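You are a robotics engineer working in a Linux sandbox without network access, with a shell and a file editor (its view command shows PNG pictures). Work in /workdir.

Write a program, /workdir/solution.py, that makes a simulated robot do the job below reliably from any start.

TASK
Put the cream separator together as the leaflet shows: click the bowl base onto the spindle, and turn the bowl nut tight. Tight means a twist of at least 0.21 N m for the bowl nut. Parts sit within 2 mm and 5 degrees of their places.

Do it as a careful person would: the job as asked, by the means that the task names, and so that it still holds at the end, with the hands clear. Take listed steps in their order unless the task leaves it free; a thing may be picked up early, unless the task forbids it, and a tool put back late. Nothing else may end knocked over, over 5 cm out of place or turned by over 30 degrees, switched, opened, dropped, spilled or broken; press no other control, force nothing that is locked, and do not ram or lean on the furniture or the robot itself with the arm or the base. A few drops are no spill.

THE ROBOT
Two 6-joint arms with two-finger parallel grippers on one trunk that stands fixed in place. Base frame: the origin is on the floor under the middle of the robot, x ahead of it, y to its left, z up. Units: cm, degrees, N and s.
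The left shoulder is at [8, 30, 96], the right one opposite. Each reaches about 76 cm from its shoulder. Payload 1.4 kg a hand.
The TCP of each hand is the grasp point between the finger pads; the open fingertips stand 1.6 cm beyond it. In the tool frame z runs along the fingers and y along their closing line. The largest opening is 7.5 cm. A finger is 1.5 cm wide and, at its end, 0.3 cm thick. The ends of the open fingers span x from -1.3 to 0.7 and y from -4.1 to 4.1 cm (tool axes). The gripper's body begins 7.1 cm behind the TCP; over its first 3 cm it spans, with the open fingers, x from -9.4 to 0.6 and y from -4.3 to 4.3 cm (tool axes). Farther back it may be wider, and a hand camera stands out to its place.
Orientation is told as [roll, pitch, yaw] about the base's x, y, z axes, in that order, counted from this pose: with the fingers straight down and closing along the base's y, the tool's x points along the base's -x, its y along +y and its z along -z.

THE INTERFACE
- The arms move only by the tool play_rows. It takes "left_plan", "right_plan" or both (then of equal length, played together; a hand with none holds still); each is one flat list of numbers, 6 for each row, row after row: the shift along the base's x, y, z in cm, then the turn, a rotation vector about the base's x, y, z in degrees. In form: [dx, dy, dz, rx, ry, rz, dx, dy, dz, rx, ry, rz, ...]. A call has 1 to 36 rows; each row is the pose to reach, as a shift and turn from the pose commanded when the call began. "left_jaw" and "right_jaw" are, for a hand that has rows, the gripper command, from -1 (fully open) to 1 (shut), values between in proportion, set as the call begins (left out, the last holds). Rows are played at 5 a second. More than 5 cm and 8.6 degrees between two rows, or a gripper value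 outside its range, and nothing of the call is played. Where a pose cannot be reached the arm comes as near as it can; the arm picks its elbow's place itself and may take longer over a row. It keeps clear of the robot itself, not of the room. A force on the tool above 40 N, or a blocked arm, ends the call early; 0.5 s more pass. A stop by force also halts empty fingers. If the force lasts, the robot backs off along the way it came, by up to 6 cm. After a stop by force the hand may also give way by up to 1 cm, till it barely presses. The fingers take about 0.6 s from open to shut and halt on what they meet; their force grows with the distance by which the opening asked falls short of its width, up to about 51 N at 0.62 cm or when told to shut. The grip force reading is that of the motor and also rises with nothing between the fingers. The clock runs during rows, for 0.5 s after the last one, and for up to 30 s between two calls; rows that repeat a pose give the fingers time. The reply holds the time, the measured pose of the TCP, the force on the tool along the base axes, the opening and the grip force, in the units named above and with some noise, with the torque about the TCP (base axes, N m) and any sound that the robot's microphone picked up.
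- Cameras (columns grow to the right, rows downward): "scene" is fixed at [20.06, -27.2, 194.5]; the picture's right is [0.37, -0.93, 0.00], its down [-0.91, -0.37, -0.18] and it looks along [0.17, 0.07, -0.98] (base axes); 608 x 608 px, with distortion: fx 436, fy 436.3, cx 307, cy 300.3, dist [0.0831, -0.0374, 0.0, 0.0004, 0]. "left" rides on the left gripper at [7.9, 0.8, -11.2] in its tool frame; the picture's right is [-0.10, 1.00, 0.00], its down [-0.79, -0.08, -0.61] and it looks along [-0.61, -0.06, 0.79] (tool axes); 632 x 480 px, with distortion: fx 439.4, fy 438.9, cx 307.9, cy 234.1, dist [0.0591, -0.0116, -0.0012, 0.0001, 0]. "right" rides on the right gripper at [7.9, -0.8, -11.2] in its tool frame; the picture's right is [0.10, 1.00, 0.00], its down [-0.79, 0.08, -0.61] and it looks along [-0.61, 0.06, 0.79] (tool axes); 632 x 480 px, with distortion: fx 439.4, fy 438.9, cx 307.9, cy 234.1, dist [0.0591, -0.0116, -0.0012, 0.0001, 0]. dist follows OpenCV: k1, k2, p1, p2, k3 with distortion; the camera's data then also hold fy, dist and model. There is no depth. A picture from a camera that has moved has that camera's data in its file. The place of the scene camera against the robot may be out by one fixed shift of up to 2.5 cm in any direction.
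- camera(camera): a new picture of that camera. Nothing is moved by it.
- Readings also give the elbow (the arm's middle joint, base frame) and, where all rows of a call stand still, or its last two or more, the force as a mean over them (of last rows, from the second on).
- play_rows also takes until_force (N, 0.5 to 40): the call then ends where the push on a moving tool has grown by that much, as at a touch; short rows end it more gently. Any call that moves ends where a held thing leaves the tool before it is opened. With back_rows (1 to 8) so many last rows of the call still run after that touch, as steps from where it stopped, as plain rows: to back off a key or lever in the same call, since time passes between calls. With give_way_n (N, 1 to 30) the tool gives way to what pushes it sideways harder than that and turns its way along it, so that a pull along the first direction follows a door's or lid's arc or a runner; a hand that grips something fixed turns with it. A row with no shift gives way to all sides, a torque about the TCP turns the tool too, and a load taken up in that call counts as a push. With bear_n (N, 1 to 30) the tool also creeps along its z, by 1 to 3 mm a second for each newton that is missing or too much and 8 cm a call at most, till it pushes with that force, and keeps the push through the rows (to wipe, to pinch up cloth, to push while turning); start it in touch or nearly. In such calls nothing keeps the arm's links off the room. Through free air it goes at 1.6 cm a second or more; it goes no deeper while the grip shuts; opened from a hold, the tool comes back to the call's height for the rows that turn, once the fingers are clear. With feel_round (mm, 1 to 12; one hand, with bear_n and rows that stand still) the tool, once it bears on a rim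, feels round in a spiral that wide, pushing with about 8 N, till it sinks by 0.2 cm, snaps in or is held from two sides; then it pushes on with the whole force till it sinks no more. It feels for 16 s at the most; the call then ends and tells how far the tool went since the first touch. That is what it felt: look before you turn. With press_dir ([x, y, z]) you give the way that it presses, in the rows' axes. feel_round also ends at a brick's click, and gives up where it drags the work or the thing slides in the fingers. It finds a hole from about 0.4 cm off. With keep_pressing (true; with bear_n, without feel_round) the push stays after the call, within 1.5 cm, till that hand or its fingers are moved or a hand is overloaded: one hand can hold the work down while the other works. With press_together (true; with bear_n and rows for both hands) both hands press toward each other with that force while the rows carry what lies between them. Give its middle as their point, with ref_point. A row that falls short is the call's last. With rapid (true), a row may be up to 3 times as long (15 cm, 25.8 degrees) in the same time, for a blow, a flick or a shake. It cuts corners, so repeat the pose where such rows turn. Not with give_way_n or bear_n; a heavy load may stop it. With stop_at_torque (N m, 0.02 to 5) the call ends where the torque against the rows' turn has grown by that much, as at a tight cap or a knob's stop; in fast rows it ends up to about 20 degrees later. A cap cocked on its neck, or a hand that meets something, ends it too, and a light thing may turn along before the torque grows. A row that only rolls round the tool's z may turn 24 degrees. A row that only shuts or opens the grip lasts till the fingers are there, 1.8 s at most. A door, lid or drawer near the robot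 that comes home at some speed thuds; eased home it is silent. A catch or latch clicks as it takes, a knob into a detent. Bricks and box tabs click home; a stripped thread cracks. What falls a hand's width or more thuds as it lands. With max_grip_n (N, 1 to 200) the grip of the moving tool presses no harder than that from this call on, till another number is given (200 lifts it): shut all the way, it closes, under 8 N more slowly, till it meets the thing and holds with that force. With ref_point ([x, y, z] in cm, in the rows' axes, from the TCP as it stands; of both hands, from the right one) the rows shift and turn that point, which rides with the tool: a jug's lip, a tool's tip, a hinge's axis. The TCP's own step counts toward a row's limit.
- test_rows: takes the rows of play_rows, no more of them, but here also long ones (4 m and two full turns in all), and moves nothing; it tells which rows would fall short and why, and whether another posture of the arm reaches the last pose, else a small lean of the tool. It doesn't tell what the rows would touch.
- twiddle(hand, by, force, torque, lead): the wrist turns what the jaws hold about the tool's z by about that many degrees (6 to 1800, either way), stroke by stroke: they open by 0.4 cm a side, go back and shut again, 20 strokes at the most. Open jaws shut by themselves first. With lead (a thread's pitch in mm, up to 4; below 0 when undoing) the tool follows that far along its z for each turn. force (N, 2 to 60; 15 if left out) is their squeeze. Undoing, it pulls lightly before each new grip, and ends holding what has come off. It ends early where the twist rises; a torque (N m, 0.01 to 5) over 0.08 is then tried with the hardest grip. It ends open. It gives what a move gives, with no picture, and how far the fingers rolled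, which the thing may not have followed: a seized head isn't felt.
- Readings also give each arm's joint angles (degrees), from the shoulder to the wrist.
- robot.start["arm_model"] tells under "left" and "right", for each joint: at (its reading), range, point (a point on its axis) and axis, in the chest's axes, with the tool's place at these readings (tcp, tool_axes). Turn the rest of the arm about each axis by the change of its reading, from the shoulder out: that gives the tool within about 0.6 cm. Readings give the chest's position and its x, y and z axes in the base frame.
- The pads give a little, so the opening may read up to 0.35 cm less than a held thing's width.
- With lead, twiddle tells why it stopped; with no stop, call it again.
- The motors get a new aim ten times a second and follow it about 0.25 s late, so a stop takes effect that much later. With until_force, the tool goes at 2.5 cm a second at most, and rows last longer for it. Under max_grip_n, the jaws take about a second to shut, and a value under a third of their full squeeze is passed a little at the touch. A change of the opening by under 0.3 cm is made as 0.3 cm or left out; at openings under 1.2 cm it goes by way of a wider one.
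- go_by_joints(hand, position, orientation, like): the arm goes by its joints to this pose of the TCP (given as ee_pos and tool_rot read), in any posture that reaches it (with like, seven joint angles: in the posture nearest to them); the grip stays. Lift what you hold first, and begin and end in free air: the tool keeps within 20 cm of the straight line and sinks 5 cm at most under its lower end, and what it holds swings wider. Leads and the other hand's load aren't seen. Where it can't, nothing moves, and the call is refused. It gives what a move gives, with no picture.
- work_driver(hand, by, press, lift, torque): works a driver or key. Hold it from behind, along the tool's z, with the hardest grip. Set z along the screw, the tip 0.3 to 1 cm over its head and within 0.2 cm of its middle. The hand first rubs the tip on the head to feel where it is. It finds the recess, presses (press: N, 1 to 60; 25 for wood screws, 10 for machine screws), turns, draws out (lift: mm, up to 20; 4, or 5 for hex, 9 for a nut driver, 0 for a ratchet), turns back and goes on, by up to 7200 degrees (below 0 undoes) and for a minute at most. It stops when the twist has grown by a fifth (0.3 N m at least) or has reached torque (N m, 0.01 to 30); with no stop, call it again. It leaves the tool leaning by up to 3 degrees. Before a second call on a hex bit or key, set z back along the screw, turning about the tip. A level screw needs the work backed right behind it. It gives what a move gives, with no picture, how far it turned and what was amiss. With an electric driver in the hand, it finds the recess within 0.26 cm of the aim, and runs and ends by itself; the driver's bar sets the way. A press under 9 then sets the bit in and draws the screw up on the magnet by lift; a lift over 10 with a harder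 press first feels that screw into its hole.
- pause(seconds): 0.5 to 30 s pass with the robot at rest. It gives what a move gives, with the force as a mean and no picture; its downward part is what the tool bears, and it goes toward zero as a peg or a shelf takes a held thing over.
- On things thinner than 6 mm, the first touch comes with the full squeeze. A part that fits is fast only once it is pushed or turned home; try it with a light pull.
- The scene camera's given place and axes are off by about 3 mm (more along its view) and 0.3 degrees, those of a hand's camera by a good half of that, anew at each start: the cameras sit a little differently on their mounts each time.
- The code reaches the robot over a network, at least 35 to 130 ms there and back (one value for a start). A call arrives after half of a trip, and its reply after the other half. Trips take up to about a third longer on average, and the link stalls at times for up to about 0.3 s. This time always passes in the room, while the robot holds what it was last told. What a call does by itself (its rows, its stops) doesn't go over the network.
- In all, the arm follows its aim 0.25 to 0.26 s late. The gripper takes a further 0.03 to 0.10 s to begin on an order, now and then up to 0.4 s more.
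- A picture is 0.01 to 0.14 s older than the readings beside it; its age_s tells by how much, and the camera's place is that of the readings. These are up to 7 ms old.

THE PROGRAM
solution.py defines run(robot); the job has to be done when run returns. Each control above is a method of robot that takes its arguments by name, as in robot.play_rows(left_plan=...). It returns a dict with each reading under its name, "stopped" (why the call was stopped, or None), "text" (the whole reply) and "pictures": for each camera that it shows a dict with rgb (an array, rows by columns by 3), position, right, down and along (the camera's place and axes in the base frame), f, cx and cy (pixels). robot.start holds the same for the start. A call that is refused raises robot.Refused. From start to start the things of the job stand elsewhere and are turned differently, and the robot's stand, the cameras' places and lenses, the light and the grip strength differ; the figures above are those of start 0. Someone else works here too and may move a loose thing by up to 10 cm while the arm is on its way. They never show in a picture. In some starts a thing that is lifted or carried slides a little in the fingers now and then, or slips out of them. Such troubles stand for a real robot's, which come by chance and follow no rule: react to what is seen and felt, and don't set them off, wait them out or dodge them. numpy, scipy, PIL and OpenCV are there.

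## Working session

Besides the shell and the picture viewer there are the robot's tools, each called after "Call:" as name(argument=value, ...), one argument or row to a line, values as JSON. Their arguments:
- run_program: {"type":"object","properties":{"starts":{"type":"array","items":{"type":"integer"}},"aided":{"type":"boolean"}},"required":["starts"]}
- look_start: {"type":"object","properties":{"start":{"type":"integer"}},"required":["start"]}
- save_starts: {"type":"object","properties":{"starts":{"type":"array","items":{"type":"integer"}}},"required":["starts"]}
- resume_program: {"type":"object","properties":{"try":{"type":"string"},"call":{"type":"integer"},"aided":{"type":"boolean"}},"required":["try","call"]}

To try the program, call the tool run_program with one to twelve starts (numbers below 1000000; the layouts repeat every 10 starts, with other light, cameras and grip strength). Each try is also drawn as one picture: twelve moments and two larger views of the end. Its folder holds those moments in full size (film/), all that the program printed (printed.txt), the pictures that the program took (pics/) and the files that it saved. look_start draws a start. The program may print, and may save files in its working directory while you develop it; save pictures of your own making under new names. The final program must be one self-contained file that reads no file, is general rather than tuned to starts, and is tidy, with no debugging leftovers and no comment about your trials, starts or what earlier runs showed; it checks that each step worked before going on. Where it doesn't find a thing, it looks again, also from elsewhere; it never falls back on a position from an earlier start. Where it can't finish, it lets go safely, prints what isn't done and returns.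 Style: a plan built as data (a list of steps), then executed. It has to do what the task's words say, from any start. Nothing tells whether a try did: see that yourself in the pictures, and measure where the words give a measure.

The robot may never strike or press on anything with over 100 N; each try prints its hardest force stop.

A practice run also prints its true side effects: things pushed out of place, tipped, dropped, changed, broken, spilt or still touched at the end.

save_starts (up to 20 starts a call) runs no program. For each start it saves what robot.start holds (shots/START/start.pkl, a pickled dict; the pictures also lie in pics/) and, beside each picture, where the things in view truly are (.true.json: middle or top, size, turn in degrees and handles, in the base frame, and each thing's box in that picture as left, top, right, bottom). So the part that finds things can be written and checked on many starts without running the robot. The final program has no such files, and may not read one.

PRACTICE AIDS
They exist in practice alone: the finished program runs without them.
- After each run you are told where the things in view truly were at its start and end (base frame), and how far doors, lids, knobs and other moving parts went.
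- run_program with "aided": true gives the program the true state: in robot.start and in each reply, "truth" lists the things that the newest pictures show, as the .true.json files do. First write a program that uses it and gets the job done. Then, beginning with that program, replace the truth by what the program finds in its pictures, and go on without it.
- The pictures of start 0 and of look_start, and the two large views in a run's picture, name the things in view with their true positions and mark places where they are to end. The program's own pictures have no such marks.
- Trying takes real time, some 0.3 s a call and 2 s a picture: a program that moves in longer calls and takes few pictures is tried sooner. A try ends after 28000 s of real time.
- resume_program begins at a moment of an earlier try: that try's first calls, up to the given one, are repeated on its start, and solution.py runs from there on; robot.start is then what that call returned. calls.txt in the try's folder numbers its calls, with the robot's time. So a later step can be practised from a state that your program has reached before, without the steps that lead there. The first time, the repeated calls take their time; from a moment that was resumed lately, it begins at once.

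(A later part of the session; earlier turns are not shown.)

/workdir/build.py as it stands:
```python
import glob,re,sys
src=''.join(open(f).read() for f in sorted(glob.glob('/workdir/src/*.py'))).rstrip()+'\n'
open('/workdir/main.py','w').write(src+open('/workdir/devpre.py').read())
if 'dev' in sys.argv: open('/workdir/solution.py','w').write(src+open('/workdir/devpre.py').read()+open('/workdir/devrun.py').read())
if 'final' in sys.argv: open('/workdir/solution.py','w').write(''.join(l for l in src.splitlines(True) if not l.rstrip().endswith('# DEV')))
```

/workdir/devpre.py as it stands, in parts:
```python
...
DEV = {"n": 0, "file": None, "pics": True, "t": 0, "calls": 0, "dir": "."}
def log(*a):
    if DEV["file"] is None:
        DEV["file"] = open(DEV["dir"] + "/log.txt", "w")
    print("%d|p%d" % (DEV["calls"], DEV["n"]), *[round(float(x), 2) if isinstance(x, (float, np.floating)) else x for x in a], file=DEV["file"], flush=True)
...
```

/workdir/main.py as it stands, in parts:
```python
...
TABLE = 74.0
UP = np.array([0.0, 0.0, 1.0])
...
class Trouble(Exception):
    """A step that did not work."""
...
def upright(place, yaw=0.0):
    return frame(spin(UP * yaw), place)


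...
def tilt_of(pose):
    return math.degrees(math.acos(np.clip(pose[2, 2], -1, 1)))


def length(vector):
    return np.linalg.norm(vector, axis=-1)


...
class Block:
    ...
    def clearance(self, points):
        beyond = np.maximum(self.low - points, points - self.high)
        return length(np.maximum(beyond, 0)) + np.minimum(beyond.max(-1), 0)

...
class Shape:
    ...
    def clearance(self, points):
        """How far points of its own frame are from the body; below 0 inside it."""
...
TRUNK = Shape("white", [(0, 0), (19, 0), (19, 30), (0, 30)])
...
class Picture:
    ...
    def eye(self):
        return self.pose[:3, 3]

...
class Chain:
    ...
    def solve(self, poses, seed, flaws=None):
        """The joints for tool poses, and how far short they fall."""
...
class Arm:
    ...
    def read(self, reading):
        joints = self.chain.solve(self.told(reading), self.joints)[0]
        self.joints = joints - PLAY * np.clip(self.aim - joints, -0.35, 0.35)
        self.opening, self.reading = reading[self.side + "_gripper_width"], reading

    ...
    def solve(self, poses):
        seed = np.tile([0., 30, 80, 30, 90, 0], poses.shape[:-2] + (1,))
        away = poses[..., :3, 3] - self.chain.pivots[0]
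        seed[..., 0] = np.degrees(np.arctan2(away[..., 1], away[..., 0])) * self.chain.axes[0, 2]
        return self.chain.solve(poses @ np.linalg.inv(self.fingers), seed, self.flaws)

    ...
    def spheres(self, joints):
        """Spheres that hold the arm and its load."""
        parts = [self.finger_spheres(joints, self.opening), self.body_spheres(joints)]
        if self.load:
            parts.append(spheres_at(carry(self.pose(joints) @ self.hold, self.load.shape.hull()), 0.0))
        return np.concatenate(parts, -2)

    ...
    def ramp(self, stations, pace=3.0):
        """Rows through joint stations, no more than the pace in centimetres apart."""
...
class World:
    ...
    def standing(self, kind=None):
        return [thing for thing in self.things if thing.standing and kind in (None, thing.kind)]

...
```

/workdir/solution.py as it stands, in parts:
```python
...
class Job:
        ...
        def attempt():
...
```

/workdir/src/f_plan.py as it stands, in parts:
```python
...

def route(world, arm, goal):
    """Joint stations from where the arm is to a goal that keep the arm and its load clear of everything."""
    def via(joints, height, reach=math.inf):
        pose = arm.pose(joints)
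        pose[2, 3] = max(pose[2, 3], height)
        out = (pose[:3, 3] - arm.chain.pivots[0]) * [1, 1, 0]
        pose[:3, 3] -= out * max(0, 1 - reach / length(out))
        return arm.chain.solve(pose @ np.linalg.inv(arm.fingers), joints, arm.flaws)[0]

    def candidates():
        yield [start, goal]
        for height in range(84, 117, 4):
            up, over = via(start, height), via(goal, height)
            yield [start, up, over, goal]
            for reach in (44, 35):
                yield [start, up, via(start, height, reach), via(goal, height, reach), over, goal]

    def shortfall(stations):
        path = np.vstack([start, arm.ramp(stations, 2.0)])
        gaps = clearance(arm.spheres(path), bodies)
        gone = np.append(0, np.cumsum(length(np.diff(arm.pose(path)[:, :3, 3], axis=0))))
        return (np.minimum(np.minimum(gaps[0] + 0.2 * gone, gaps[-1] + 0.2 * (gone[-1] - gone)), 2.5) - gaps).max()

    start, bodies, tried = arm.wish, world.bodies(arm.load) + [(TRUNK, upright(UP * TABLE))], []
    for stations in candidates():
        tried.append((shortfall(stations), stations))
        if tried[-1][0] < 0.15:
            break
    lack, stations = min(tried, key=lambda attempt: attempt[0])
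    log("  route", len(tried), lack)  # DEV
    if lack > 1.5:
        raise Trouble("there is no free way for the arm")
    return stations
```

```bash
cd /workdir && cat > t_route.py <<'E'
import sys,os
os.environ['STEPS']='range(13,19)'
src=open('mock.py').read().split("for s in map(int")
exec(src[0])
_route=route
def dbg(world,arm,goal):
    try: return _route(world,arm,goal)
    except Trouble:
        print('start',arm.wish,arm.pose(arm.wish)[:3,3],'goal',goal,arm.pose(goal)[:3,3], 'load',(arm.pose()@arm.hold)[:3,3])
        def via(joints, height, reach=math.inf):
            pose = arm.pose(joints)
            pose[2, 3] = max(pose[2, 3], height)
            out = (pose[:3, 3] - arm.chain.pivots[0]) * [1, 1, 0]
            pose[:3, 3] -= out * max(0, 1 - reach / length(out))
            return arm.chain.solve(pose @ np.linalg.inv(arm.fingers), joints, arm.flaws)[0]
        for h in (92,100,104,108):
            st=[arm.wish,via(arm.wish,h),via(goal,h),goal]
            print(h,[arm.pose(q)[:3,3] for q in st],[tilt_of(arm.pose(q)@arm.hold) for q in st])
            path=np.vstack([arm.wish,arm.ramp(st,2.)]); S=arm.spheres(path)
            for t in world.standing():
                g=clearance(S,[(t.shape,t.pose)])
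                if g.min()<2.5: print('   ',t.kind,t.place,g.round(1))
            print('   trunk',clearance(S,[(TRUNK, upright(UP * TABLE))]).min())
        sys.exit()
main.route=dbg
exec("for s in map(int"+src[1])
E
OMP_NUM_THREADS=1 python3 t_route.py 23
```

```text
start [34.77 68.83 41.77 20.42 78.38 -9.93] [59.39 10.23 83.6 ] goal [24.66 28.31 67.31 35.19 91.7   1.2 ] [ 55.97  -7.51 103.77] load [64.57  6.   78.04]
92 [array([59.39, 10.23, 83.6 ]), array([59.31, 10.18, 91.97]), array([ 55.97,  -7.51, 103.77]), array([ 55.97,  -7.51, 103.77])] [0.00020584091309251395, 0.3296677142163947, 0.8133118683410357, 0.8133118683410357]
    skim spout [ 58.02 -12.78  86.83] [ 1.5  0.8  0.7  0.9  1.8  3.1  4.   8.   6.7  5.7 18.4 19.5 20.5 21.4 22.2 23.  23.6 24.2 24.2]
    milk float [ 58.02 -12.78  92.73] [ 4.   5.7  7.4  9.1 10.8 12.4 13.7 15.  16.2 17.3 18.4  3.9  3.4  2.8  2.4  2.3  2.9 24.2 24.2]
    float chamber [ 58.02 -12.78  90.75] [ 4.   5.7  7.4  9.1 10.8 12.4 13.7 15.  16.2  3.8  2.6  2.   2.3  1.   1.   1.8  2.4  2.9  2.9]
   trunk 4.039974606634615
100 [array([59.39, 10.23, 83.6 ]), array([58.4 ,  9.57, 99.47]), array([ 55.97,  -7.51, 103.77]), array([ 55.97,  -7.51, 103.77])] [0.00020584091309251395, 4.2702400724240395, 0.8133118683410357, 0.8133118683410357]
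    skim spout [ 58.02 -12.78  86.83] [ 1.5  0.8  0.7  1.   1.9  3.2  8.  16.4 18.1 19.8 20.5 21.2 21.9 22.4 22.9 23.4 23.7 24.  24.1 24.2 24.2]
    float chamber [ 58.02 -12.78  90.75] [ 4.   5.8  7.6  9.4 11.2 12.9 14.7 16.4 18.1 19.8 20.5 21.2 21.9 22.4  4.1  3.1  2.5  2.7  2.9  2.9  2.9]
   trunk 4.039974606634615
104 [array([59.39, 10.23, 83.6 ]), array([ 57.89,   9.22, 103.05]), array([ 55.97,  -7.51, 104.  ]), array([ 55.97,  -7.51, 103.77])] [0.00020584091309251395, 6.738750424659855, 0.8132731582407298, 0.8133118683410357]
    skim spout [ 58.02 -12.78  86.83] [ 1.5  0.7  0.7  1.2  2.4  3.8 15.8 17.7 19.6 21.5 23.3 23.7 24.  24.3 24.5 24.7 24.8 24.8 24.8 24.6 24.4 24.2]
   trunk 4.039974606634615
108 [array([59.39, 10.23, 83.6 ]), array([ 57.35,   8.86, 106.52]), array([ 55.97,  -7.51, 108.  ]), array([ 55.97,  -7.51, 103.77])] [0.00020584091309251395, 9.500284589128455, 0.8128502236442174, 0.8133118683410357]
    skim spout [ 58.02 -12.78  86.83] [ 1.5  0.8  0.7  1.1  2.2  3.6 15.6 17.6 19.4 21.3 23.2 25.  26.8 27.1 27.4 27.7 27.9 28.1 28.3 28.4 28.5 28.4 27.  25.6 24.2]
   trunk 4.039974606634615
```

```bash
cd /workdir && cat ed.py && python3 - <<'E'
from ed import *
p='src/f_plan.py'
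s=open(p).read()
a=s.index('def route(')
s=s[:a]+'''def route(world, arm, goal):
    """Joint stations from where the arm is to a goal that keep the arm and its load clear of everything."""
    def via(joints, height, reach=math.inf, swing=0):
        pose = arm.pose(joints + swing * np.eye(6)[0])
        pose[2, 3] = max(pose[2, 3], height)
        out = (pose[:3, 3] - arm.chain.pivots[0]) * [1, 1, 0]
        pose[:3, 3] -= out * max(0, 1 - reach / length(out))
        return arm.chain.solve(pose @ np.linalg.inv(arm.fingers), joints, arm.flaws)[0]

    def candidates():
        yield [start, goal]
        for swing, height in itertools.product((0, 6, -6), range(84, 117, 4)):
            up, over = via(start, height, swing=swing), via(goal, height)
            yield [start, up, over, goal]
            for reach in () if swing else (44, 35):
                yield [start, up, via(start, height, reach), via(goal, height, reach), over, goal]

    def shortfalls(stations):
        """By how much a way lacks the room that is wished for, and the room that is needed."""
        path = np.vstack([start, arm.ramp(stations, 2.0)])
        gaps = clearance(arm.spheres(path), bodies)
        gone = np.append(0, np.cumsum(length(np.diff(arm.pose(path)[:, :3, 3], axis=0))))
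        wished = np.minimum(gaps[0] + 0.2 * gone, gaps[-1] + 0.2 * (gone[-1] - gone))
        return (np.minimum(wished, 2.5) - gaps).max(), (np.minimum(wished - 0.5, 0.4) - gaps).max()

    start, bodies, tried = arm.wish, world.bodies(arm.load) + [(TRUNK, upright(UP * TABLE))], []
    for stations in candidates():
        lack, harm = shortfalls(stations)
        if harm <= 0:
            tried.append((lack, stations))
        if lack < 0.15:
            break
    if not tried:
        raise Trouble("there is no free way for the arm")
    log("  route", len(tried), min(lack for lack, _ in tried))  # DEV
    return min(tried, key=lambda attempt: attempt[0])[1]


'''
open(p,'w').write(s)
E
python3 build.py; (OMP_NUM_THREADS=1 STEPS='range(13,20)' timeout 560 python3 mock.py 20 21 32 23 24 > v/mock_a.txt 2>&1 & OMP_NUM_THREADS=1 STEPS='range(13,20)' timeout 560 python3 mock.py 25 26 27 28 29 > v/mock_b.txt 2>&1; wait); cat v/mock_a.txt v/mock_b.txt;  grep -H "route" v/m*/log.txt | awk '$4>0.5' | sort -k4 -n | tail
```

```text
def sub(f,a,b,n=1):
    s=open('/workdir/src/'+f).read(); assert a in s,(f,a); open('/workdir/src/'+f,'w').write(s.replace(a,b) if n==0 else s.replace(a,b,n))
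def between(f,a,b,new):
    s=open('/workdir/src/'+f).read(); i=s.index(a); j=s.index(b,i) if b else len(s); open('/workdir/src/'+f,'w').write(s[:i]+new+s[j:])
20 cpu 37 sim 356 calls 170
21 cpu 60 sim 471 calls 206
32 cpu 63 sim 489 calls 210
23 cpu 49 sim 451 calls 198
24 cpu 52 sim 489 calls 210
25 cpu 67 sim 528 calls 226
26 cpu 50 sim 505 calls 220
27 cpu 50 sim 489 calls 207
Trying again, as no grip takes the milk tank to its place.
Trying again, as no grip takes the milk tank to its place.
Trying again, as no grip takes the milk tank to its place.
Trying again, as no grip takes the milk tank to its place.
Trying again, as no grip takes the milk tank to its place.
28 FAILED milk tank no grip takes the milk tank to its place
28 cpu 64 sim 392 calls 169
29 cpu 50 sim 509 calls 221
v/m23/log.txt:156|p0   route 27 0.56
```

```bash
cd /workdir; grep -n -B6 -m1 TROUBLE v/m28/log.txt | cut -c1-220; head -30 v/m28/log.txt | grep -v route | cut -c1-160
```

```text
165-114|p0   load 0.8 moved [0. 0. 0. 0. 0. 0.] tilt 0.0 opening 1.4
166-114|p0   lowered [-0.  -0.  -0.1] 0.0 [-1.0, 0.3, 0.7]
167-117|p0   look right jump [0. 0. 0. 0. 0. 0.] floa80 cham80 tank80
168-117|p0   left [0. 0. 0.] 0.8 [0. 0. 0. 0. 0. 0.]
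169-117|p0   plan milk tank [66.85 22.13 74.  ] 12 6 direct None []
170-117|p0   plan milk tank [66.85 22.13 74.  ] 12 6 direct None []
171:117|p0 TROUBLE no grip takes the milk tank to its place 
5|p0   look left jump [0. 0. 0. 0. 0. 0.] top80 disc80 disc80 peg80 disc80 peg80 disc80 peg80 disc80 peg80 disc80 skim80 disc80 peg80 unit80 tank80
7|p0   look left jump [0. 0. 0. 0. 0. 0.] top80 hold80 disc80 crea80 skim80 unit80 tank80
9|p0   look left jump [0. 0. 0. 0. 0. 0.] dist80 base80 top80 disc80 peg80 disc80 peg80 disc80 peg80 disc80 disc80 disc80 skim80 disc80 unit80 tank80
11|p0   look left jump [0. 0. 0. 0. 0. 0.] dist80 base80 top80 seal80 guar80 crea80 skim80 cham80 unit80
13|p0   look left jump [0. 0. 0. 0. 0. 0.] dist80 disc80 peg80 disc80 peg80 disc80 guar80 disc80 disc80 skim80 unit80
16|p0   look right jump [0. 0. 0. 0. 0. 0.] dist80 top80 disc80 disc80 disc80 disc80 disc80 disc80 disc80 unit80
18|p0   look right jump [0. 0. 0. 0. 0. 0.] top80 disc80 disc80 disc80 disc80 crea80 skim80 disc80 unit80 tank80
20|p0   look right jump [0. 0. 0. 0. 0. 0.] dist80 base80 top80 seal80 stan80 guar80 crea80 skim80 cham80 unit80
22|p0   look right jump [0. 0. 0. 0. 0. 0.] stop80 hold80 guar80 crea80 cham80
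24|p0   look right jump [0. 0. 0. 0. 0. 0.] nut80 floa80 seal80 stan80 guar80 hood80 crea80 cham80
24|p0 milk distributor [ 46.7  -17.68  74.  ] 0.0 True
24|p0 bowl nut [ 43.57 -58.61  74.  ] 0.0 True
24|p0 bowl base [ 40.31 -26.82  74.  ] 0.0 True
24|p0 milk float [ 52.08 -56.92  74.  ] 0.0 True
24|p0 top disc [51.56  3.08 76.1 ] 0.0 True
24|p0 peg [51.56  3.08 74.  ] 0.0 False
24|p0 cone disc [43.55  3.2  76.1 ] 0.0 True
```

```bash
cd /workdir && printf 'STEPS=range(13,20)\nSET=dict(TRIES=3)\n' > cfg.py && python3 build.py dev
```

```text
(no output)
```

Call:
run_program(
  starts=[60,61,62,63,64,65,66,67,69],
  aided=true,
)

```text
start 60: the program ran to its end; ended at 587 s after 268 calls; force stops 0; side effects: none; picture: runs/024_start60/film.png
truly, at the start (base frame, cm): bowl seal middle [31.9, -59.2, 76.2], turned -75.0 degrees; milk distributor middle [33.2, -32.4, 76.7], turned -112.0 degrees; cone disc middle [32.5, 1.7, 76.7], turned -95.0 degrees; cone disc middle [31.7, -6.5, 76.7], turned -95.0 degrees; cone disc middle [30.9, -14.6, 76.7], turned -95.0 degrees; cone disc middle [30.1, -22.8, 76.7], turned -95.0 degrees; cone disc middle [40.6, 0.9, 76.7], turned -95.0 degrees; cone disc middle [39.8, -7.2, 76.7], turned -95.0 degrees; cone disc middle [39.1, -15.4, 76.7], turned -95.0 degrees; top disc middle [38.3, -23.6, 77.6], turned -95.0 degrees; bowl hood middle [30.6, -68.6, 77.6], turned -89.0 degrees; bowl guard middle [44.2, -48.3, 76.7], turned -95.0 degrees; skim spout middle [54.8, -14.8, 75.2], turned 73.0 degrees; cream spout middle [68.1, -42.8, 75.2], turned -79.0 degrees; float chamber middle [47.7, -61.7, 76.2], turned -92.0 degrees; milk float middle [53.1, -74.6, 75.0], turned -54.0 degrees
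truly, at the end (base frame, cm): bowl seal middle [31.9, -59.2, 76.2], turned -75.0 degrees; milk distributor middle [33.2, -32.4, 76.7], turned -112.0 degrees; cone disc middle [32.5, 1.7, 76.7], turned -95.0 degrees; cone disc middle [31.7, -6.5, 76.7], turned -95.0 degrees; cone disc middle [30.9, -14.6, 76.7], turned -95.0 degrees; cone disc middle [30.1, -22.8, 76.7], turned -95.0 degrees; cone disc middle [40.6, 0.9, 76.7], turned -95.0 degrees; cone disc middle [39.8, -7.2, 76.7], turned -95.0 degrees; cone disc middle [39.1, -15.4, 76.7], turned -95.0 degrees; top disc middle [38.3, -23.6, 77.6], turned -95.0 degrees; bowl hood middle [30.6, -68.6, 77.6], turned -89.0 degrees; bowl guard middle [48.6, -33.0, 84.5], turned -78.0 degrees; skim spout middle [47.1, -30.7, 88.0], turned 121.0 degrees; cream spout middle [47.4, -34.8, 90.0], turned -120.0 degrees; float chamber middle [48.3, -33.1, 93.0], turned -54.0 degrees; milk float middle [48.5, -33.0, 93.8], turned -14.0 degrees
Trying again, as the tank stopper is not to be seen in the hand.
Trying again, as the tank stopper is not where it was.
                          ~~~~~~~^^^^^^^^^
  File "solution.py", line 2042, in fit
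    raise Trouble(trouble) from trouble
<run_path>.Trouble: the tank stopper is not to be seen standing on the table

real 804 cpu 98 calls 268 pics 80

start 61: the program ran to its end; ended at 247 s after 91 calls; force stops 1, the hardest at 65 N; side effects: none; picture: runs/024_start61/film.png
truly, at the start (base frame, cm): bowl seal middle [42.1, -37.8, 76.2], turned -77.0 degrees; milk distributor middle [40.1, -20.8, 76.7], turned -85.0 degrees; cone disc middle [43.0, 26.0, 76.7], turned -90.0 degrees; cone disc middle [43.0, 17.8, 76.7], turned -90.0 degrees; cone disc middle [43.1, 9.6, 76.7], turned -90.0 degrees; cone disc middle [43.2, 1.4, 76.7], turned -90.0 degrees; cone disc middle [51.2, 26.1, 76.7], turned -90.0 degrees; cone disc middle [51.2, 17.9, 76.7], turned -90.0 degrees; cone disc middle [51.3, 9.7, 76.7], turned -90.0 degrees; top disc middle [51.4, 1.5, 77.6], turned -90.0 degrees; bowl hood middle [40.1, -48.2, 77.6], turned -91.0 degrees; bowl guard middle [54.6, -28.4, 76.7], turned -85.0 degrees; skim spout middle [66.7, 3.8, 75.2], turned 60.0 degrees; cream spout middle [74.5, -29.0, 75.2], turned -62.0 degrees; float chamber middle [54.6, -41.7, 76.2], turned -90.0 degrees; milk float middle [60.0, -54.9, 75.0], turned -101.0 degrees
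truly, at the end (base frame, cm): bowl seal middle [42.1, -37.8, 76.2], turned -77.0 degrees; milk distributor middle [40.1, -20.8, 76.7], turned -85.0 degrees; cone disc middle [43.0, 26.0, 76.7], turned -90.0 degrees; cone disc middle [43.0, 17.8, 76.7], turned -90.0 degrees; cone disc middle [43.1, 9.6, 76.7], turned -90.0 degrees; cone disc middle [43.2, 1.4, 76.7], turned -90.0 degrees; cone disc middle [51.2, 26.1, 76.7], turned -90.0 degrees; cone disc middle [51.2, 17.9, 76.7], turned -90.0 degrees; cone disc middle [51.3, 9.7, 76.7], turned -90.0 degrees; top disc middle [51.4, 1.5, 77.6], turned -90.0 degrees; bowl hood middle [40.1, -48.2, 77.6], turned -91.0 degrees; bowl guard middle [48.3, -31.2, 79.1], turned -176.0 degrees; skim spout middle [63.8, 3.8, 75.2], turned 67.0 degrees; cream spout middle [74.5, -29.0, 75.2], turned -62.0 degrees; float chamber middle [54.6, -41.7, 76.2], turned -90.0 degrees; milk float middle [60.0, -54.9, 75.0], turned -101.0 degrees
Trying again, as stopped in row 10 (right hand): the force on the tool passed its limit at 65 N (the readings are from after the stop); the commanded pose is now the measured one.
Trying again, as the skim spout is not where it was.
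^^^
  File "solution.py", line 2042, in fit
    raise Trouble(trouble) from trouble
<run_path>.Trouble: stopped in row 36 (right hand): the arm was blocked; the commanded pose is now the measured one

real 422 cpu 70 calls 91 pics 25

start 62: the program ran to its end; ended at 719 s after 289 calls; force stops 0; side effects: none; picture: runs/024_start62/film.png
truly, at the start (base frame, cm): bowl seal middle [43.5, -38.0, 76.2], turned -90.0 degrees; milk distributor middle [48.2, -12.0, 76.7], turned -88.0 degrees; cone disc middle [42.5, 23.4, 76.7], turned -89.0 degrees; cone disc middle [42.7, 15.2, 76.7], turned -89.0 degrees; cone disc middle [42.9, 7.0, 76.7], turned -89.0 degrees; cone disc middle [43.1, -1.2, 76.7], turned -89.0 degrees; cone disc middle [50.7, 23.6, 76.7], turned -89.0 degrees; cone disc middle [50.9, 15.4, 76.7], turned -89.0 degrees; cone disc middle [51.1, 7.2, 76.7], turned -89.0 degrees; top disc middle [51.3, -1.0, 77.6], turned -89.0 degrees; bowl hood middle [43.2, -48.2, 77.6], turned -121.0 degrees; bowl guard middle [54.4, -28.1, 76.7], turned -98.0 degrees; skim spout middle [67.4, 6.5, 75.2], turned 73.0 degrees; cream spout middle [70.6, -29.3, 75.2], turned -73.0 degrees; float chamber middle [57.5, -41.5, 76.2], turned -90.0 degrees; milk float middle [54.0, -57.5, 75.0], turned -101.0 degrees
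truly, at the end (base frame, cm): bowl seal middle [43.5, -38.0, 76.2], turned -90.0 degrees; milk distributor middle [48.2, -12.0, 76.7], turned -88.0 degrees; cone disc middle [42.5, 23.4, 76.7], turned -89.0 degrees; cone disc middle [42.7, 15.2, 76.7], turned -89.0 degrees; cone disc middle [42.9, 7.0, 76.7], turned -89.0 degrees; cone disc middle [43.1, -1.2, 76.7], turned -89.0 degrees; cone disc middle [50.7, 23.6, 76.7], turned -89.0 degrees; cone disc middle [50.9, 15.4, 76.7], turned -89.0 degrees; cone disc middle [51.1, 7.2, 76.7], turned -89.0 degrees; top disc middle [51.3, -1.0, 77.6], turned -89.0 degrees; bowl hood middle [43.2, -48.2, 77.6], turned -121.0 degrees; bowl guard middle [58.6, -13.0, 84.5], turned -88.0 degrees; skim spout middle [57.4, -10.5, 88.0], turned 118.0 degrees; cream spout middle [57.7, -14.7, 90.0], turned -119.0 degrees; float chamber middle [58.8, -12.9, 93.0], turned -60.0 degrees; milk tank middle [58.9, -12.9, 97.9], turned -102.0 degrees
Trying again, as the skim spout is not where it was.
all done
real 958 cpu 127 calls 289 pics 83

start 63: the program ran to its end; ended at 1265 s after 582 calls; force stops 0; side effects: none; picture: runs/024_start63/film.png
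truly, at the start (base frame, cm): bowl seal middle [41.2, -36.4, 76.2], turned -77.0 degrees; milk distributor middle [46.1, -11.9, 76.7], turned -81.0 degrees; cone disc middle [40.9, 28.4, 76.7], turned -90.0 degrees; cone disc middle [40.9, 20.2, 76.7], turned -90.0 degrees; cone disc middle [41.0, 12.0, 76.7], turned -90.0 degrees; cone disc middle [41.0, 3.8, 76.7], turned -90.0 degrees; cone disc middle [49.1, 28.5, 76.7], turned -90.0 degrees; cone disc middle [49.1, 20.3, 76.7], turned -90.0 degrees; cone disc middle [49.2, 12.1, 76.7], turned -90.0 degrees; top disc middle [49.2, 3.9, 77.6], turned -90.0 degrees; bowl hood middle [40.8, -47.1, 77.6], turned -99.0 degrees; bowl guard middle [54.1, -27.2, 76.7], turned -87.0 degrees; skim spout middle [65.3, 5.7, 75.2], turned 74.0 degrees; cream spout middle [76.4, -29.5, 75.2], turned -112.0 degrees; float chamber middle [57.5, -42.1, 76.2], turned -83.0 degrees; milk float middle [47.4, -55.4, 75.0], turned -90.0 degrees
truly, at the end (base frame, cm): bowl seal middle [41.2, -36.4, 76.2], turned -77.0 degrees; milk distributor middle [46.1, -11.9, 76.7], turned -81.0 degrees; cone disc middle [40.9, 28.4, 76.7], turned -90.0 degrees; cone disc middle [40.9, 20.2, 76.7], turned -90.0 degrees; cone disc middle [41.0, 12.0, 76.7], turned -90.0 degrees; cone disc middle [41.0, 3.8, 76.7], turned -90.0 degrees; cone disc middle [49.1, 28.5, 76.7], turned -90.0 degrees; cone disc middle [49.1, 20.3, 76.7], turned -90.0 degrees; cone disc middle [49.2, 12.1, 76.7], turned -90.0 degrees; top disc middle [49.2, 3.9, 77.6], turned -90.0 degrees; bowl hood middle [40.8, -47.1, 77.6], turned -99.0 degrees; bowl guard middle [58.6, -13.1, 84.5], turned -78.0 degrees; skim spout middle [57.2, -10.8, 88.0], turned 122.0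 degrees; cream spout middle [57.6, -14.9, 90.0], turned -121.0 degrees; float chamber middle [58.8, -13.2, 93.0], turned -56.0 degrees; milk tank middle [58.9, -13.2, 97.9], turned -124.0 degrees
Trying again, as the cream spout does not sit in its place.
Trying again, as the milk float does not sit in its place.
Trying again, as the place is out of reach.
all done
real 1721 cpu 155 calls 582 pics 157

start 64: the program ran to its end; ended at 192 s after 64 calls; force stops 0; side effects: none; picture: runs/024_start64/film.png
truly, at the start (base frame, cm): bowl seal middle [42.9, -39.1, 76.2], turned -99.0 degrees; milk distributor middle [40.1, -19.0, 76.7], turned -84.0 degrees; cone disc middle [42.2, 23.8, 76.7], turned -89.0 degrees; cone disc middle [42.3, 15.6, 76.7], turned -89.0 degrees; cone disc middle [42.4, 7.4, 76.7], turned -89.0 degrees; cone disc middle [42.5, -0.8, 76.7], turned -89.0 degrees; cone disc middle [50.4, 23.9, 76.7], turned -89.0 degrees; cone disc middle [50.5, 15.7, 76.7], turned -89.0 degrees; cone disc middle [50.6, 7.5, 76.7], turned -89.0 degrees; top disc middle [50.7, -0.7, 77.6], turned -89.0 degrees; bowl hood middle [40.7, -49.3, 77.6], turned -90.0 degrees; bowl guard middle [54.0, -27.3, 76.7], turned -94.0 degrees; skim spout middle [65.0, 5.7, 75.2], turned 74.0 degrees; cream spout middle [73.3, -33.9, 75.2], turned -89.0 degrees; float chamber middle [54.0, -41.8, 76.2], turned -92.0 degrees; milk float middle [55.8, -52.3, 75.0], turned -105.0 degrees
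truly, at the end (base frame, cm): bowl seal middle [42.9, -39.1, 76.2], turned -99.0 degrees; milk distributor middle [40.1, -19.0, 76.7], turned -84.0 degrees; cone disc middle [42.2, 23.8, 76.7], turned -89.0 degrees; cone disc middle [42.3, 15.6, 76.7], turned -89.0 degrees; cone disc middle [42.4, 7.4, 76.7], turned -89.0 degrees; cone disc middle [42.5, -0.8, 76.7], turned -89.0 degrees; cone disc middle [50.4, 23.9, 76.7], turned -89.0 degrees; cone disc middle [50.5, 15.7, 76.7], turned -89.0 degrees; cone disc middle [50.6, 7.5, 76.7], turned -89.0 degrees; top disc middle [50.7, -0.7, 77.6], turned -89.0 degrees; bowl hood middle [40.7, -49.3, 77.6], turned -90.0 degrees; bowl guard middle [58.5, -13.0, 84.5], turned -95.0 degrees; skim spout middle [62.7, 3.6, 75.2], turned 75.0 degrees; cream spout middle [73.3, -33.9, 75.2], turned -89.0 degrees; float chamber middle [54.0, -41.8, 76.2], turned -92.0 degrees; milk float middle [55.8, -52.3, 75.0], turned -105.0 degrees
Trying again, as there is no room to draw the skim spout nearer.
Trying again, as there is no room to draw the skim spout nearer.
                                    ~~~~~~~^^^^^^^^^
  File "solution.py", line 2042, in fit
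    raise Trouble(trouble) from trouble
<run_path>.Trouble: there is no room to draw the skim spout nearer

real 523 cpu 187 calls 64 pics 22

start 65: the program ran to its end; ended at 888 s after 355 calls; force stops 0; side effects: none; picture: runs/024_start65/film.png
truly, at the start (base frame, cm): bowl seal middle [42.3, -37.2, 76.2], turned -93.0 degrees; milk distributor middle [43.1, -19.2, 76.7], turned -88.0 degrees; cone disc middle [40.8, 22.4, 76.7], turned -92.0 degrees; cone disc middle [40.6, 14.2, 76.7], turned -92.0 degrees; cone disc middle [40.4, 6.0, 76.7], turned -92.0 degrees; cone disc middle [40.2, -2.2, 76.7], turned -92.0 degrees; cone disc middle [49.0, 22.2, 76.7], turned -92.0 degrees; cone disc middle [48.8, 14.0, 76.7], turned -92.0 degrees; cone disc middle [48.6, 5.8, 76.7], turned -92.0 degrees; top disc middle [48.4, -2.4, 77.6], turned -92.0 degrees; bowl hood middle [44.0, -48.4, 77.6], turned -99.0 degrees; bowl guard middle [54.9, -26.8, 76.7], turned -112.0 degrees; skim spout middle [63.4, 6.8, 75.2], turned 77.0 degrees; cream spout middle [77.2, -23.6, 75.2], turned -67.0 degrees; float chamber middle [57.0, -42.5, 76.2], turned -94.0 degrees; milk float middle [62.4, -57.4, 75.0], turned -57.0 degrees
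truly, at the end (base frame, cm): bowl seal middle [42.3, -37.2, 76.2], turned -93.0 degrees; milk distributor middle [43.1, -19.2, 76.7], turned -88.0 degrees; cone disc middle [40.8, 22.4, 76.7], turned -92.0 degrees; cone disc middle [40.6, 14.2, 76.7], turned -92.0 degrees; cone disc middle [40.4, 6.0, 76.7], turned -92.0 degrees; cone disc middle [40.2, -2.2, 76.7], turned -92.0 degrees; cone disc middle [49.0, 22.2, 76.7], turned -92.0 degrees; cone disc middle [48.8, 14.0, 76.7], turned -92.0 degrees; cone disc middle [48.6, 5.8, 76.7], turned -92.0 degrees; top disc middle [48.4, -2.4, 77.6], turned -92.0 degrees; bowl hood middle [44.0, -48.4, 77.6], turned -99.0 degrees; bowl guard middle [58.5, -13.0, 84.5], turned -102.0 degrees; skim spout middle [57.3, -10.6, 88.0], turned 120.0 degrees; cream spout middle [57.7, -14.7, 90.0], turned -120.0 degrees; float chamber middle [58.8, -12.9, 93.0], turned -64.0 degrees; milk tank middle [58.9, -12.9, 97.9], turned -123.0 degrees
Trying again, as the skim spout is not where it was.
all done
real 1056 cpu 157 calls 355 pics 101

start 66: the program ran to its end; ended at 737 s after 312 calls; force stops 0; side effects: none; picture: runs/024_start66/film.png
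truly, at the start (base frame, cm): bowl seal middle [43.8, -38.2, 76.2], turned -95.0 degrees; milk distributor middle [39.9, -19.4, 76.7], turned -84.0 degrees; cone disc middle [43.7, 26.1, 76.7], turned -96.0 degrees; cone disc middle [42.9, 17.9, 76.7], turned -96.0 degrees; cone disc middle [42.1, 9.8, 76.7], turned -96.0 degrees; cone disc middle [41.3, 1.6, 76.7], turned -96.0 degrees; cone disc middle [51.9, 25.2, 76.7], turned -96.0 degrees; cone disc middle [51.0, 17.1, 76.7], turned -96.0 degrees; cone disc middle [50.2, 8.9, 76.7], turned -96.0 degrees; top disc middle [49.4, 0.8, 77.6], turned -96.0 degrees; bowl hood middle [42.3, -48.4, 77.6], turned -112.0 degrees; bowl guard middle [56.0, -28.0, 76.7], turned -94.0 degrees; skim spout middle [64.9, 4.5, 75.2], turned 70.0 degrees; cream spout middle [76.1, -25.2, 75.2], turned -109.0 degrees; float chamber middle [57.7, -43.0, 76.2], turned -90.0 degrees; milk float middle [55.0, -54.6, 75.0], turned -114.0 degrees
truly, at the end (base frame, cm): bowl seal middle [43.8, -38.2, 76.2], turned -95.0 degrees; milk distributor middle [39.9, -19.4, 76.7], turned -84.0 degrees; cone disc middle [43.7, 26.1, 76.7], turned -96.0 degrees; cone disc middle [42.9, 17.9, 76.7], turned -96.0 degrees; cone disc middle [42.1, 9.8, 76.7], turned -96.0 degrees; cone disc middle [41.3, 1.6, 76.7], turned -96.0 degrees; cone disc middle [51.9, 25.2, 76.7], turned -96.0 degrees; cone disc middle [51.0, 17.1, 76.7], turned -96.0 degrees; cone disc middle [50.2, 8.9, 76.7], turned -96.0 degrees; top disc middle [49.4, 0.8, 77.6], turned -96.0 degrees; bowl hood middle [42.3, -48.4, 77.6], turned -112.0 degrees; bowl guard middle [58.4, -13.0, 84.5], turned -93.0 degrees; skim spout middle [57.1, -10.7, 88.0], turned 121.0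 degrees; cream spout middle [57.4, -14.7, 90.0], turned -120.0 degrees; float chamber middle [58.5, -12.9, 93.0], turned -58.0 degrees; milk tank middle [58.6, -12.8, 97.9], turned -119.0 degrees
Trying again, as the place is out of reach.
all done
real 922 cpu 116 calls 312 pics 81

start 67: the program ran to its end; ended at 747 s after 323 calls; force stops 0; side effects: none; picture: runs/024_start67/film.png
truly, at the start (base frame, cm): bowl seal middle [44.7, -38.9, 76.2], turned -80.0 degrees; milk distributor middle [48.7, -18.2, 76.7], turned -85.0 degrees; cone disc middle [42.4, 31.0, 76.7], turned -89.0 degrees; cone disc middle [42.6, 22.8, 76.7], turned -89.0 degrees; cone disc middle [42.7, 14.6, 76.7], turned -89.0 degrees; cone disc middle [42.9, 6.4, 76.7], turned -89.0 degrees; cone disc middle [50.6, 31.2, 76.7], turned -89.0 degrees; cone disc middle [50.8, 23.0, 76.7], turned -89.0 degrees; cone disc middle [50.9, 14.8, 76.7], turned -89.0 degrees; top disc middle [51.1, 6.6, 77.6], turned -89.0 degrees; bowl hood middle [45.0, -49.4, 77.6], turned -84.0 degrees; bowl guard middle [56.1, -29.3, 76.7], turned -91.0 degrees; skim spout middle [67.2, 3.1, 75.2], turned 40.0 degrees; cream spout middle [73.5, -30.5, 75.2], turned -73.0 degrees; float chamber middle [57.5, -42.9, 76.2], turned -91.0 degrees; milk float middle [55.8, -53.4, 75.0], turned -88.0 degrees
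truly, at the end (base frame, cm): bowl seal middle [44.7, -38.9, 76.2], turned -80.0 degrees; milk distributor middle [48.7, -18.2, 76.7], turned -85.0 degrees; cone disc middle [42.4, 31.0, 76.7], turned -89.0 degrees; cone disc middle [42.6, 22.8, 76.7], turned -89.0 degrees; cone disc middle [42.7, 14.6, 76.7], turned -89.0 degrees; cone disc middle [42.9, 6.4, 76.7], turned -89.0 degrees; cone disc middle [50.6, 31.2, 76.7], turned -89.0 degrees; cone disc middle [50.8, 23.0, 76.7], turned -89.0 degrees; cone disc middle [50.9, 14.8, 76.7], turned -89.0 degrees; top disc middle [51.1, 6.6, 77.6], turned -89.0 degrees; bowl hood middle [39.6, -53.0, 77.6], turned -84.0 degrees; bowl guard middle [58.4, -13.0, 84.5], turned -80.0 degrees; skim spout middle [57.1, -10.6, 88.0], turned 121.0 degrees; cream spout middle [57.5, -14.7, 90.0], turned -119.0 degrees; float chamber middle [58.6, -12.9, 93.0], turned -61.0 degrees; milk tank middle [58.5, -12.9, 97.9], turned -114.0 degrees
Trying again, as the skim spout does not sit in its place.
Trying again, as stopped in row 14 (right hand): the held thing left the tool; the commanded pose is now the measured one.
all done
real 939 cpu 112 calls 323 pics 88

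start 69: the program ran to its end; ended at 804 s after 347 calls; force stops 0; side effects: none; picture: runs/024_start69/film.png
truly, at the start (base frame, cm): bowl seal middle [41.1, -37.4, 76.2], turned -93.0 degrees; milk distributor middle [45.8, -6.9, 76.7], turned -84.0 degrees; cone disc middle [42.3, 31.1, 76.7], turned -88.0 degrees; cone disc middle [42.6, 22.9, 76.7], turned -88.0 degrees; cone disc middle [43.0, 14.7, 76.7], turned -88.0 degrees; cone disc middle [43.3, 6.5, 76.7], turned -88.0 degrees; cone disc middle [50.5, 31.5, 76.7], turned -88.0 degrees; cone disc middle [50.8, 23.3, 76.7], turned -88.0 degrees; cone disc middle [51.2, 15.1, 76.7], turned -88.0 degrees; top disc middle [51.5, 6.9, 77.6], turned -88.0 degrees; bowl hood middle [40.8, -47.0, 77.6], turned -90.0 degrees; bowl guard middle [55.7, -28.9, 76.7], turned -93.0 degrees; skim spout middle [67.1, 2.9, 75.2], turned 41.0 degrees; cream spout middle [79.1, -26.3, 75.2], turned -117.0 degrees; float chamber middle [62.9, -42.1, 76.2], turned -86.0 degrees; milk float middle [64.4, -55.9, 75.0], turned -54.0 degrees
truly, at the end (base frame, cm): bowl seal middle [41.1, -37.4, 76.2], turned -93.0 degrees; milk distributor middle [45.8, -6.9, 76.7], turned -84.0 degrees; cone disc middle [42.3, 31.1, 76.7], turned -88.0 degrees; cone disc middle [42.6, 22.9, 76.7], turned -88.0 degrees; cone disc middle [43.0, 14.7, 76.7], turned -88.0 degrees; cone disc middle [43.3, 6.5, 76.7], turned -88.0 degrees; cone disc middle [50.5, 31.5, 76.7], turned -88.0 degrees; cone disc middle [50.8, 23.3, 76.7], turned -88.0 degrees; cone disc middle [51.2, 15.1, 76.7], turned -88.0 degrees; top disc middle [51.5, 6.9, 77.6], turned -88.0 degrees; bowl hood middle [40.8, -47.0,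 77.6], turned -90.0 degrees; bowl guard middle [58.6, -13.0, 84.5], turned -82.0 degrees; skim spout middle [57.3, -10.6, 88.0], turned 121.0 degrees; cream spout middle [57.8, -14.7, 90.0], turned -120.0 degrees; float chamber middle [58.9, -12.8, 93.0], turned -45.0 degrees; milk tank middle [58.9, -12.8, 97.9], turned -127.0 degrees
Trying again, as the fingers are held up.
Trying again, as the milk tank is not to be seen where it was put.
all done
real 996 cpu 132 calls 347 pics 100
```

```bash
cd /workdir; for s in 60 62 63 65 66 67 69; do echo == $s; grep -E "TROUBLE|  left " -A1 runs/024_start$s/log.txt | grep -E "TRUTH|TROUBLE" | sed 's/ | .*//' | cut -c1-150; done
```

```text
== 60
50|p18    TRUTH guard est [-0.    0.12 84.52] true [ 48.5 -33.   84.5] t0
81|p26    TRUTH skim est [ 0.07 -0.03 88.02] true [ 48.6  -33.03  88.  ] t0 yaw 120.2/121.0
116|p35    TRUTH cream est [ 0.11 -0.09 89.99] true [ 48.67 -33.08  90.  ] t0 yaw -118.6/-118.0
144|p41    TRUTH chamber est [ 0.06 -0.17 92.98] true [ 48.6 -33.2  93. ] t0
162|p46    TRUTH float est [ 0.13 -0.1  93.83] true [ 48.8 -33.   93.8] t0
187|p52    TRUTH tank est [ 0.16 -0.05 97.91]
213|p60 TROUBLE the tank stopper is not to be seen in the hand 
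231|p63 TROUBLE the tank stopper is not where it was 
268|p80 TROUBLE the tank stopper is not to be seen standing on the table 
== 62
45|p17    TRUTH guard est [-0.02  0.03 84.53] true [ 58.5 -12.9  84.5] t0
54|p19 TROUBLE the skim spout is not where it was 
104|p33    TRUTH skim est [ 0.05 -0.05 88.01] true [ 58.57 -13.1   88.  ] t0 yaw 119.0/118.0
140|p43    TRUTH cream est [ 0.11  0.01 90.  ] true [ 58.7  -12.99  90.  ] t0 yaw -117.8/-119.0
162|p49    TRUTH chamber est [ 0.12 -0.04 92.94] true [ 58.7 -13.   93. ] t0
183|p55    TRUTH float est [ 0.14 -0.   93.77] true [ 58.7 -12.9  93.8] t0
247|p71    TRUTH tank est [ 0.14 -0.01 97.99]
280|p81    TRUTH stopper est [-0.16 -0.07 99.42]
288|p83    TRUTH stopper est [ 0.02  0.02 99.4 ]
== 63
52|p19    TRUTH guard est [-0.02  0.04 84.53] true [ 58.5 -13.   84.5] t0
99|p32    TRUTH skim est [ 0.1   0.05 88.02] true [ 58.6  -12.93  88.  ] t0 yaw 119.4/121.0
140|p43    TRUTH cream est [ 0.13  0.02 90.  ] true [ 58.59 -12.95  90.  ] t0 yaw -123.4/-122.0
140|p43 TROUBLE the cream spout does not sit in its place 
174|p53    TRUTH cream est [ 0.05 -0.1  90.05] true [ 58.4  -13.19  90.  ] t0 yaw -120.1/-119.0
245|p75    TRUTH chamber est [ 0.11 -0.06 93.01] true [ 58.8 -12.9  93. ] t0
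301|p88    TRUTH float est [ 0.25 -0.16 93.83] true [ 58.8 -13.2  93.8] t0
301|p88 TROUBLE the milk float does not sit in its place 
381|p107 TROUBLE the place is out of reach 
495|p134    TRUTH float est [ 0.09 -0.07 93.77] true [ 58.6 -13.1  93.8] t0
547|p147    TRUTH tank est [ 0.03 -0.15 97.94]
580|p157    TRUTH stopper est [ 0.02 -0.12 99.36]
== 65
53|p21    TRUTH guard est [-0.06 -0.   84.53] true [ 58.4 -13.   84.5] t0
59|p22 TROUBLE the skim spout is not where it was 
147|p49    TRUTH skim est [ 0.    0.05 88.01] true [ 58.56 -12.95  88.  ] t0 yaw 119.8/120.0
209|p65    TRUTH cream est [ 0.04  0.02 90.  ] true [ 58.53 -12.91  90.  ] t0 yaw -121.6/-120.0
235|p72    TRUTH chamber est [ 0.1  -0.06 92.97] true [ 58.6 -13.   93. ] t0
261|p78    TRUTH float est [ 0.13  0.1  93.8 ] true [ 58.7 -12.8  93.8] t0
313|p89    TRUTH tank est [ 0.13  0.16 97.91]
346|p99    TRUTH stopper est [ 0.07 -0.09 99.42]
354|p101    TRUTH stopper est [ 0.1  -0.08 99.46]
== 66
49|p18    TRUTH guard est [-0.12  0.01 84.52] true [ 58.4 -13.   84.5] t0
71|p21 TROUBLE the place is out of reach 
139|p36    TRUTH skim est [-0.03  0.01 88.04] true [ 58.46 -12.95  88.  ] t0 yaw 120.2/120.0
181|p47    TRUTH cream est [ 0.01  0.04 89.98] true [ 58.43 -12.91  90.  ] t0 yaw -120.3/-120.0
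207|p54    TRUTH chamber est [ 0.02  0.06 92.97] true [ 58.5 -12.9  93. ] t0
228|p60    TRUTH float est [ 0.02  0.04 93.73] true [ 58.5 -12.9  93.8] t0
278|p71    TRUTH tank est [-0.05  0.03 97.94]
311|p81    TRUTH stopper est [ 0.01 -0.02 99.34]
== 67
53|p20    TRUTH guard est [ 0.01 -0.08 84.54] true [ 58.5 -13.1  84.5] t0
107|p32    TRUTH skim est [ 0.07 -0.04 88.05] true [ 58.62 -13.05  88.  ] t0 yaw 124.6/124.0
107|p32 TROUBLE the skim spout does not sit in its place 
138|p39    TRUTH skim est [ 0.05  0.02 88.01] true [ 58.6  -12.93  88.  ] t0 yaw 121.6/121.0
154|p42 TROUBLE stopped in row 14 (right hand): the held thing left the tool; the commanded pose is now the measured one 
186|p53    TRUTH cream est [ 0.03  0.06 89.99] true [ 58.5  -12.89  90.  ] t0 yaw -119.4/-119.0
206|p58    TRUTH chamber est [ 0.07  0.05 92.98] true [ 58.6 -12.9  93. ] t0
234|p65    TRUTH float est [ 0.06  0.02 93.72] true [ 58.5 -12.9  93.8] t0
281|p77    TRUTH tank est [ 0.01  0.05 97.93]
321|p88    TRUTH stopper est [-0.04  0.05 99.38]
== 69
51|p19    TRUTH guard est [ 0.   -0.01 84.54] true [ 58.6 -13.   84.5] t0
111|p33    TRUTH skim est [ 0.1   0.01 87.98] true [ 58.68 -12.98  88.  ] t0 yaw 121.4/123.0
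150|p43    TRUTH cream est [ 0.03 -0.01 90.02] true [ 58.57 -12.98  90.  ] t0 yaw -119.3/-118.0
171|p49    TRUTH chamber est [-0.02  0.   92.92] true [ 58.5 -13.   93. ] t0
184|p51 TROUBLE the fingers are held up 
211|p58    TRUTH float est [ 0.    0.07 93.74] true [ 58.5 -12.9  93.8] t0
262|p70    TRUTH tank est [-0.05  0.28 98.13]
264|p71    TRUTH tank est [-0.11  0.07 98.18]
264|p71 TROUBLE the milk tank is not to be seen where it was put 
266|p72    TRUTH tank est [ 0.    0.25 98.19]
268|p73    TRUTH tank est [-0.14  0.13 98.23]
317|p91    TRUTH tank est [ 0.04  0.02 97.98]
345|p100    TRUTH stopper est [ 0.01 -0.01 99.4 ]
```

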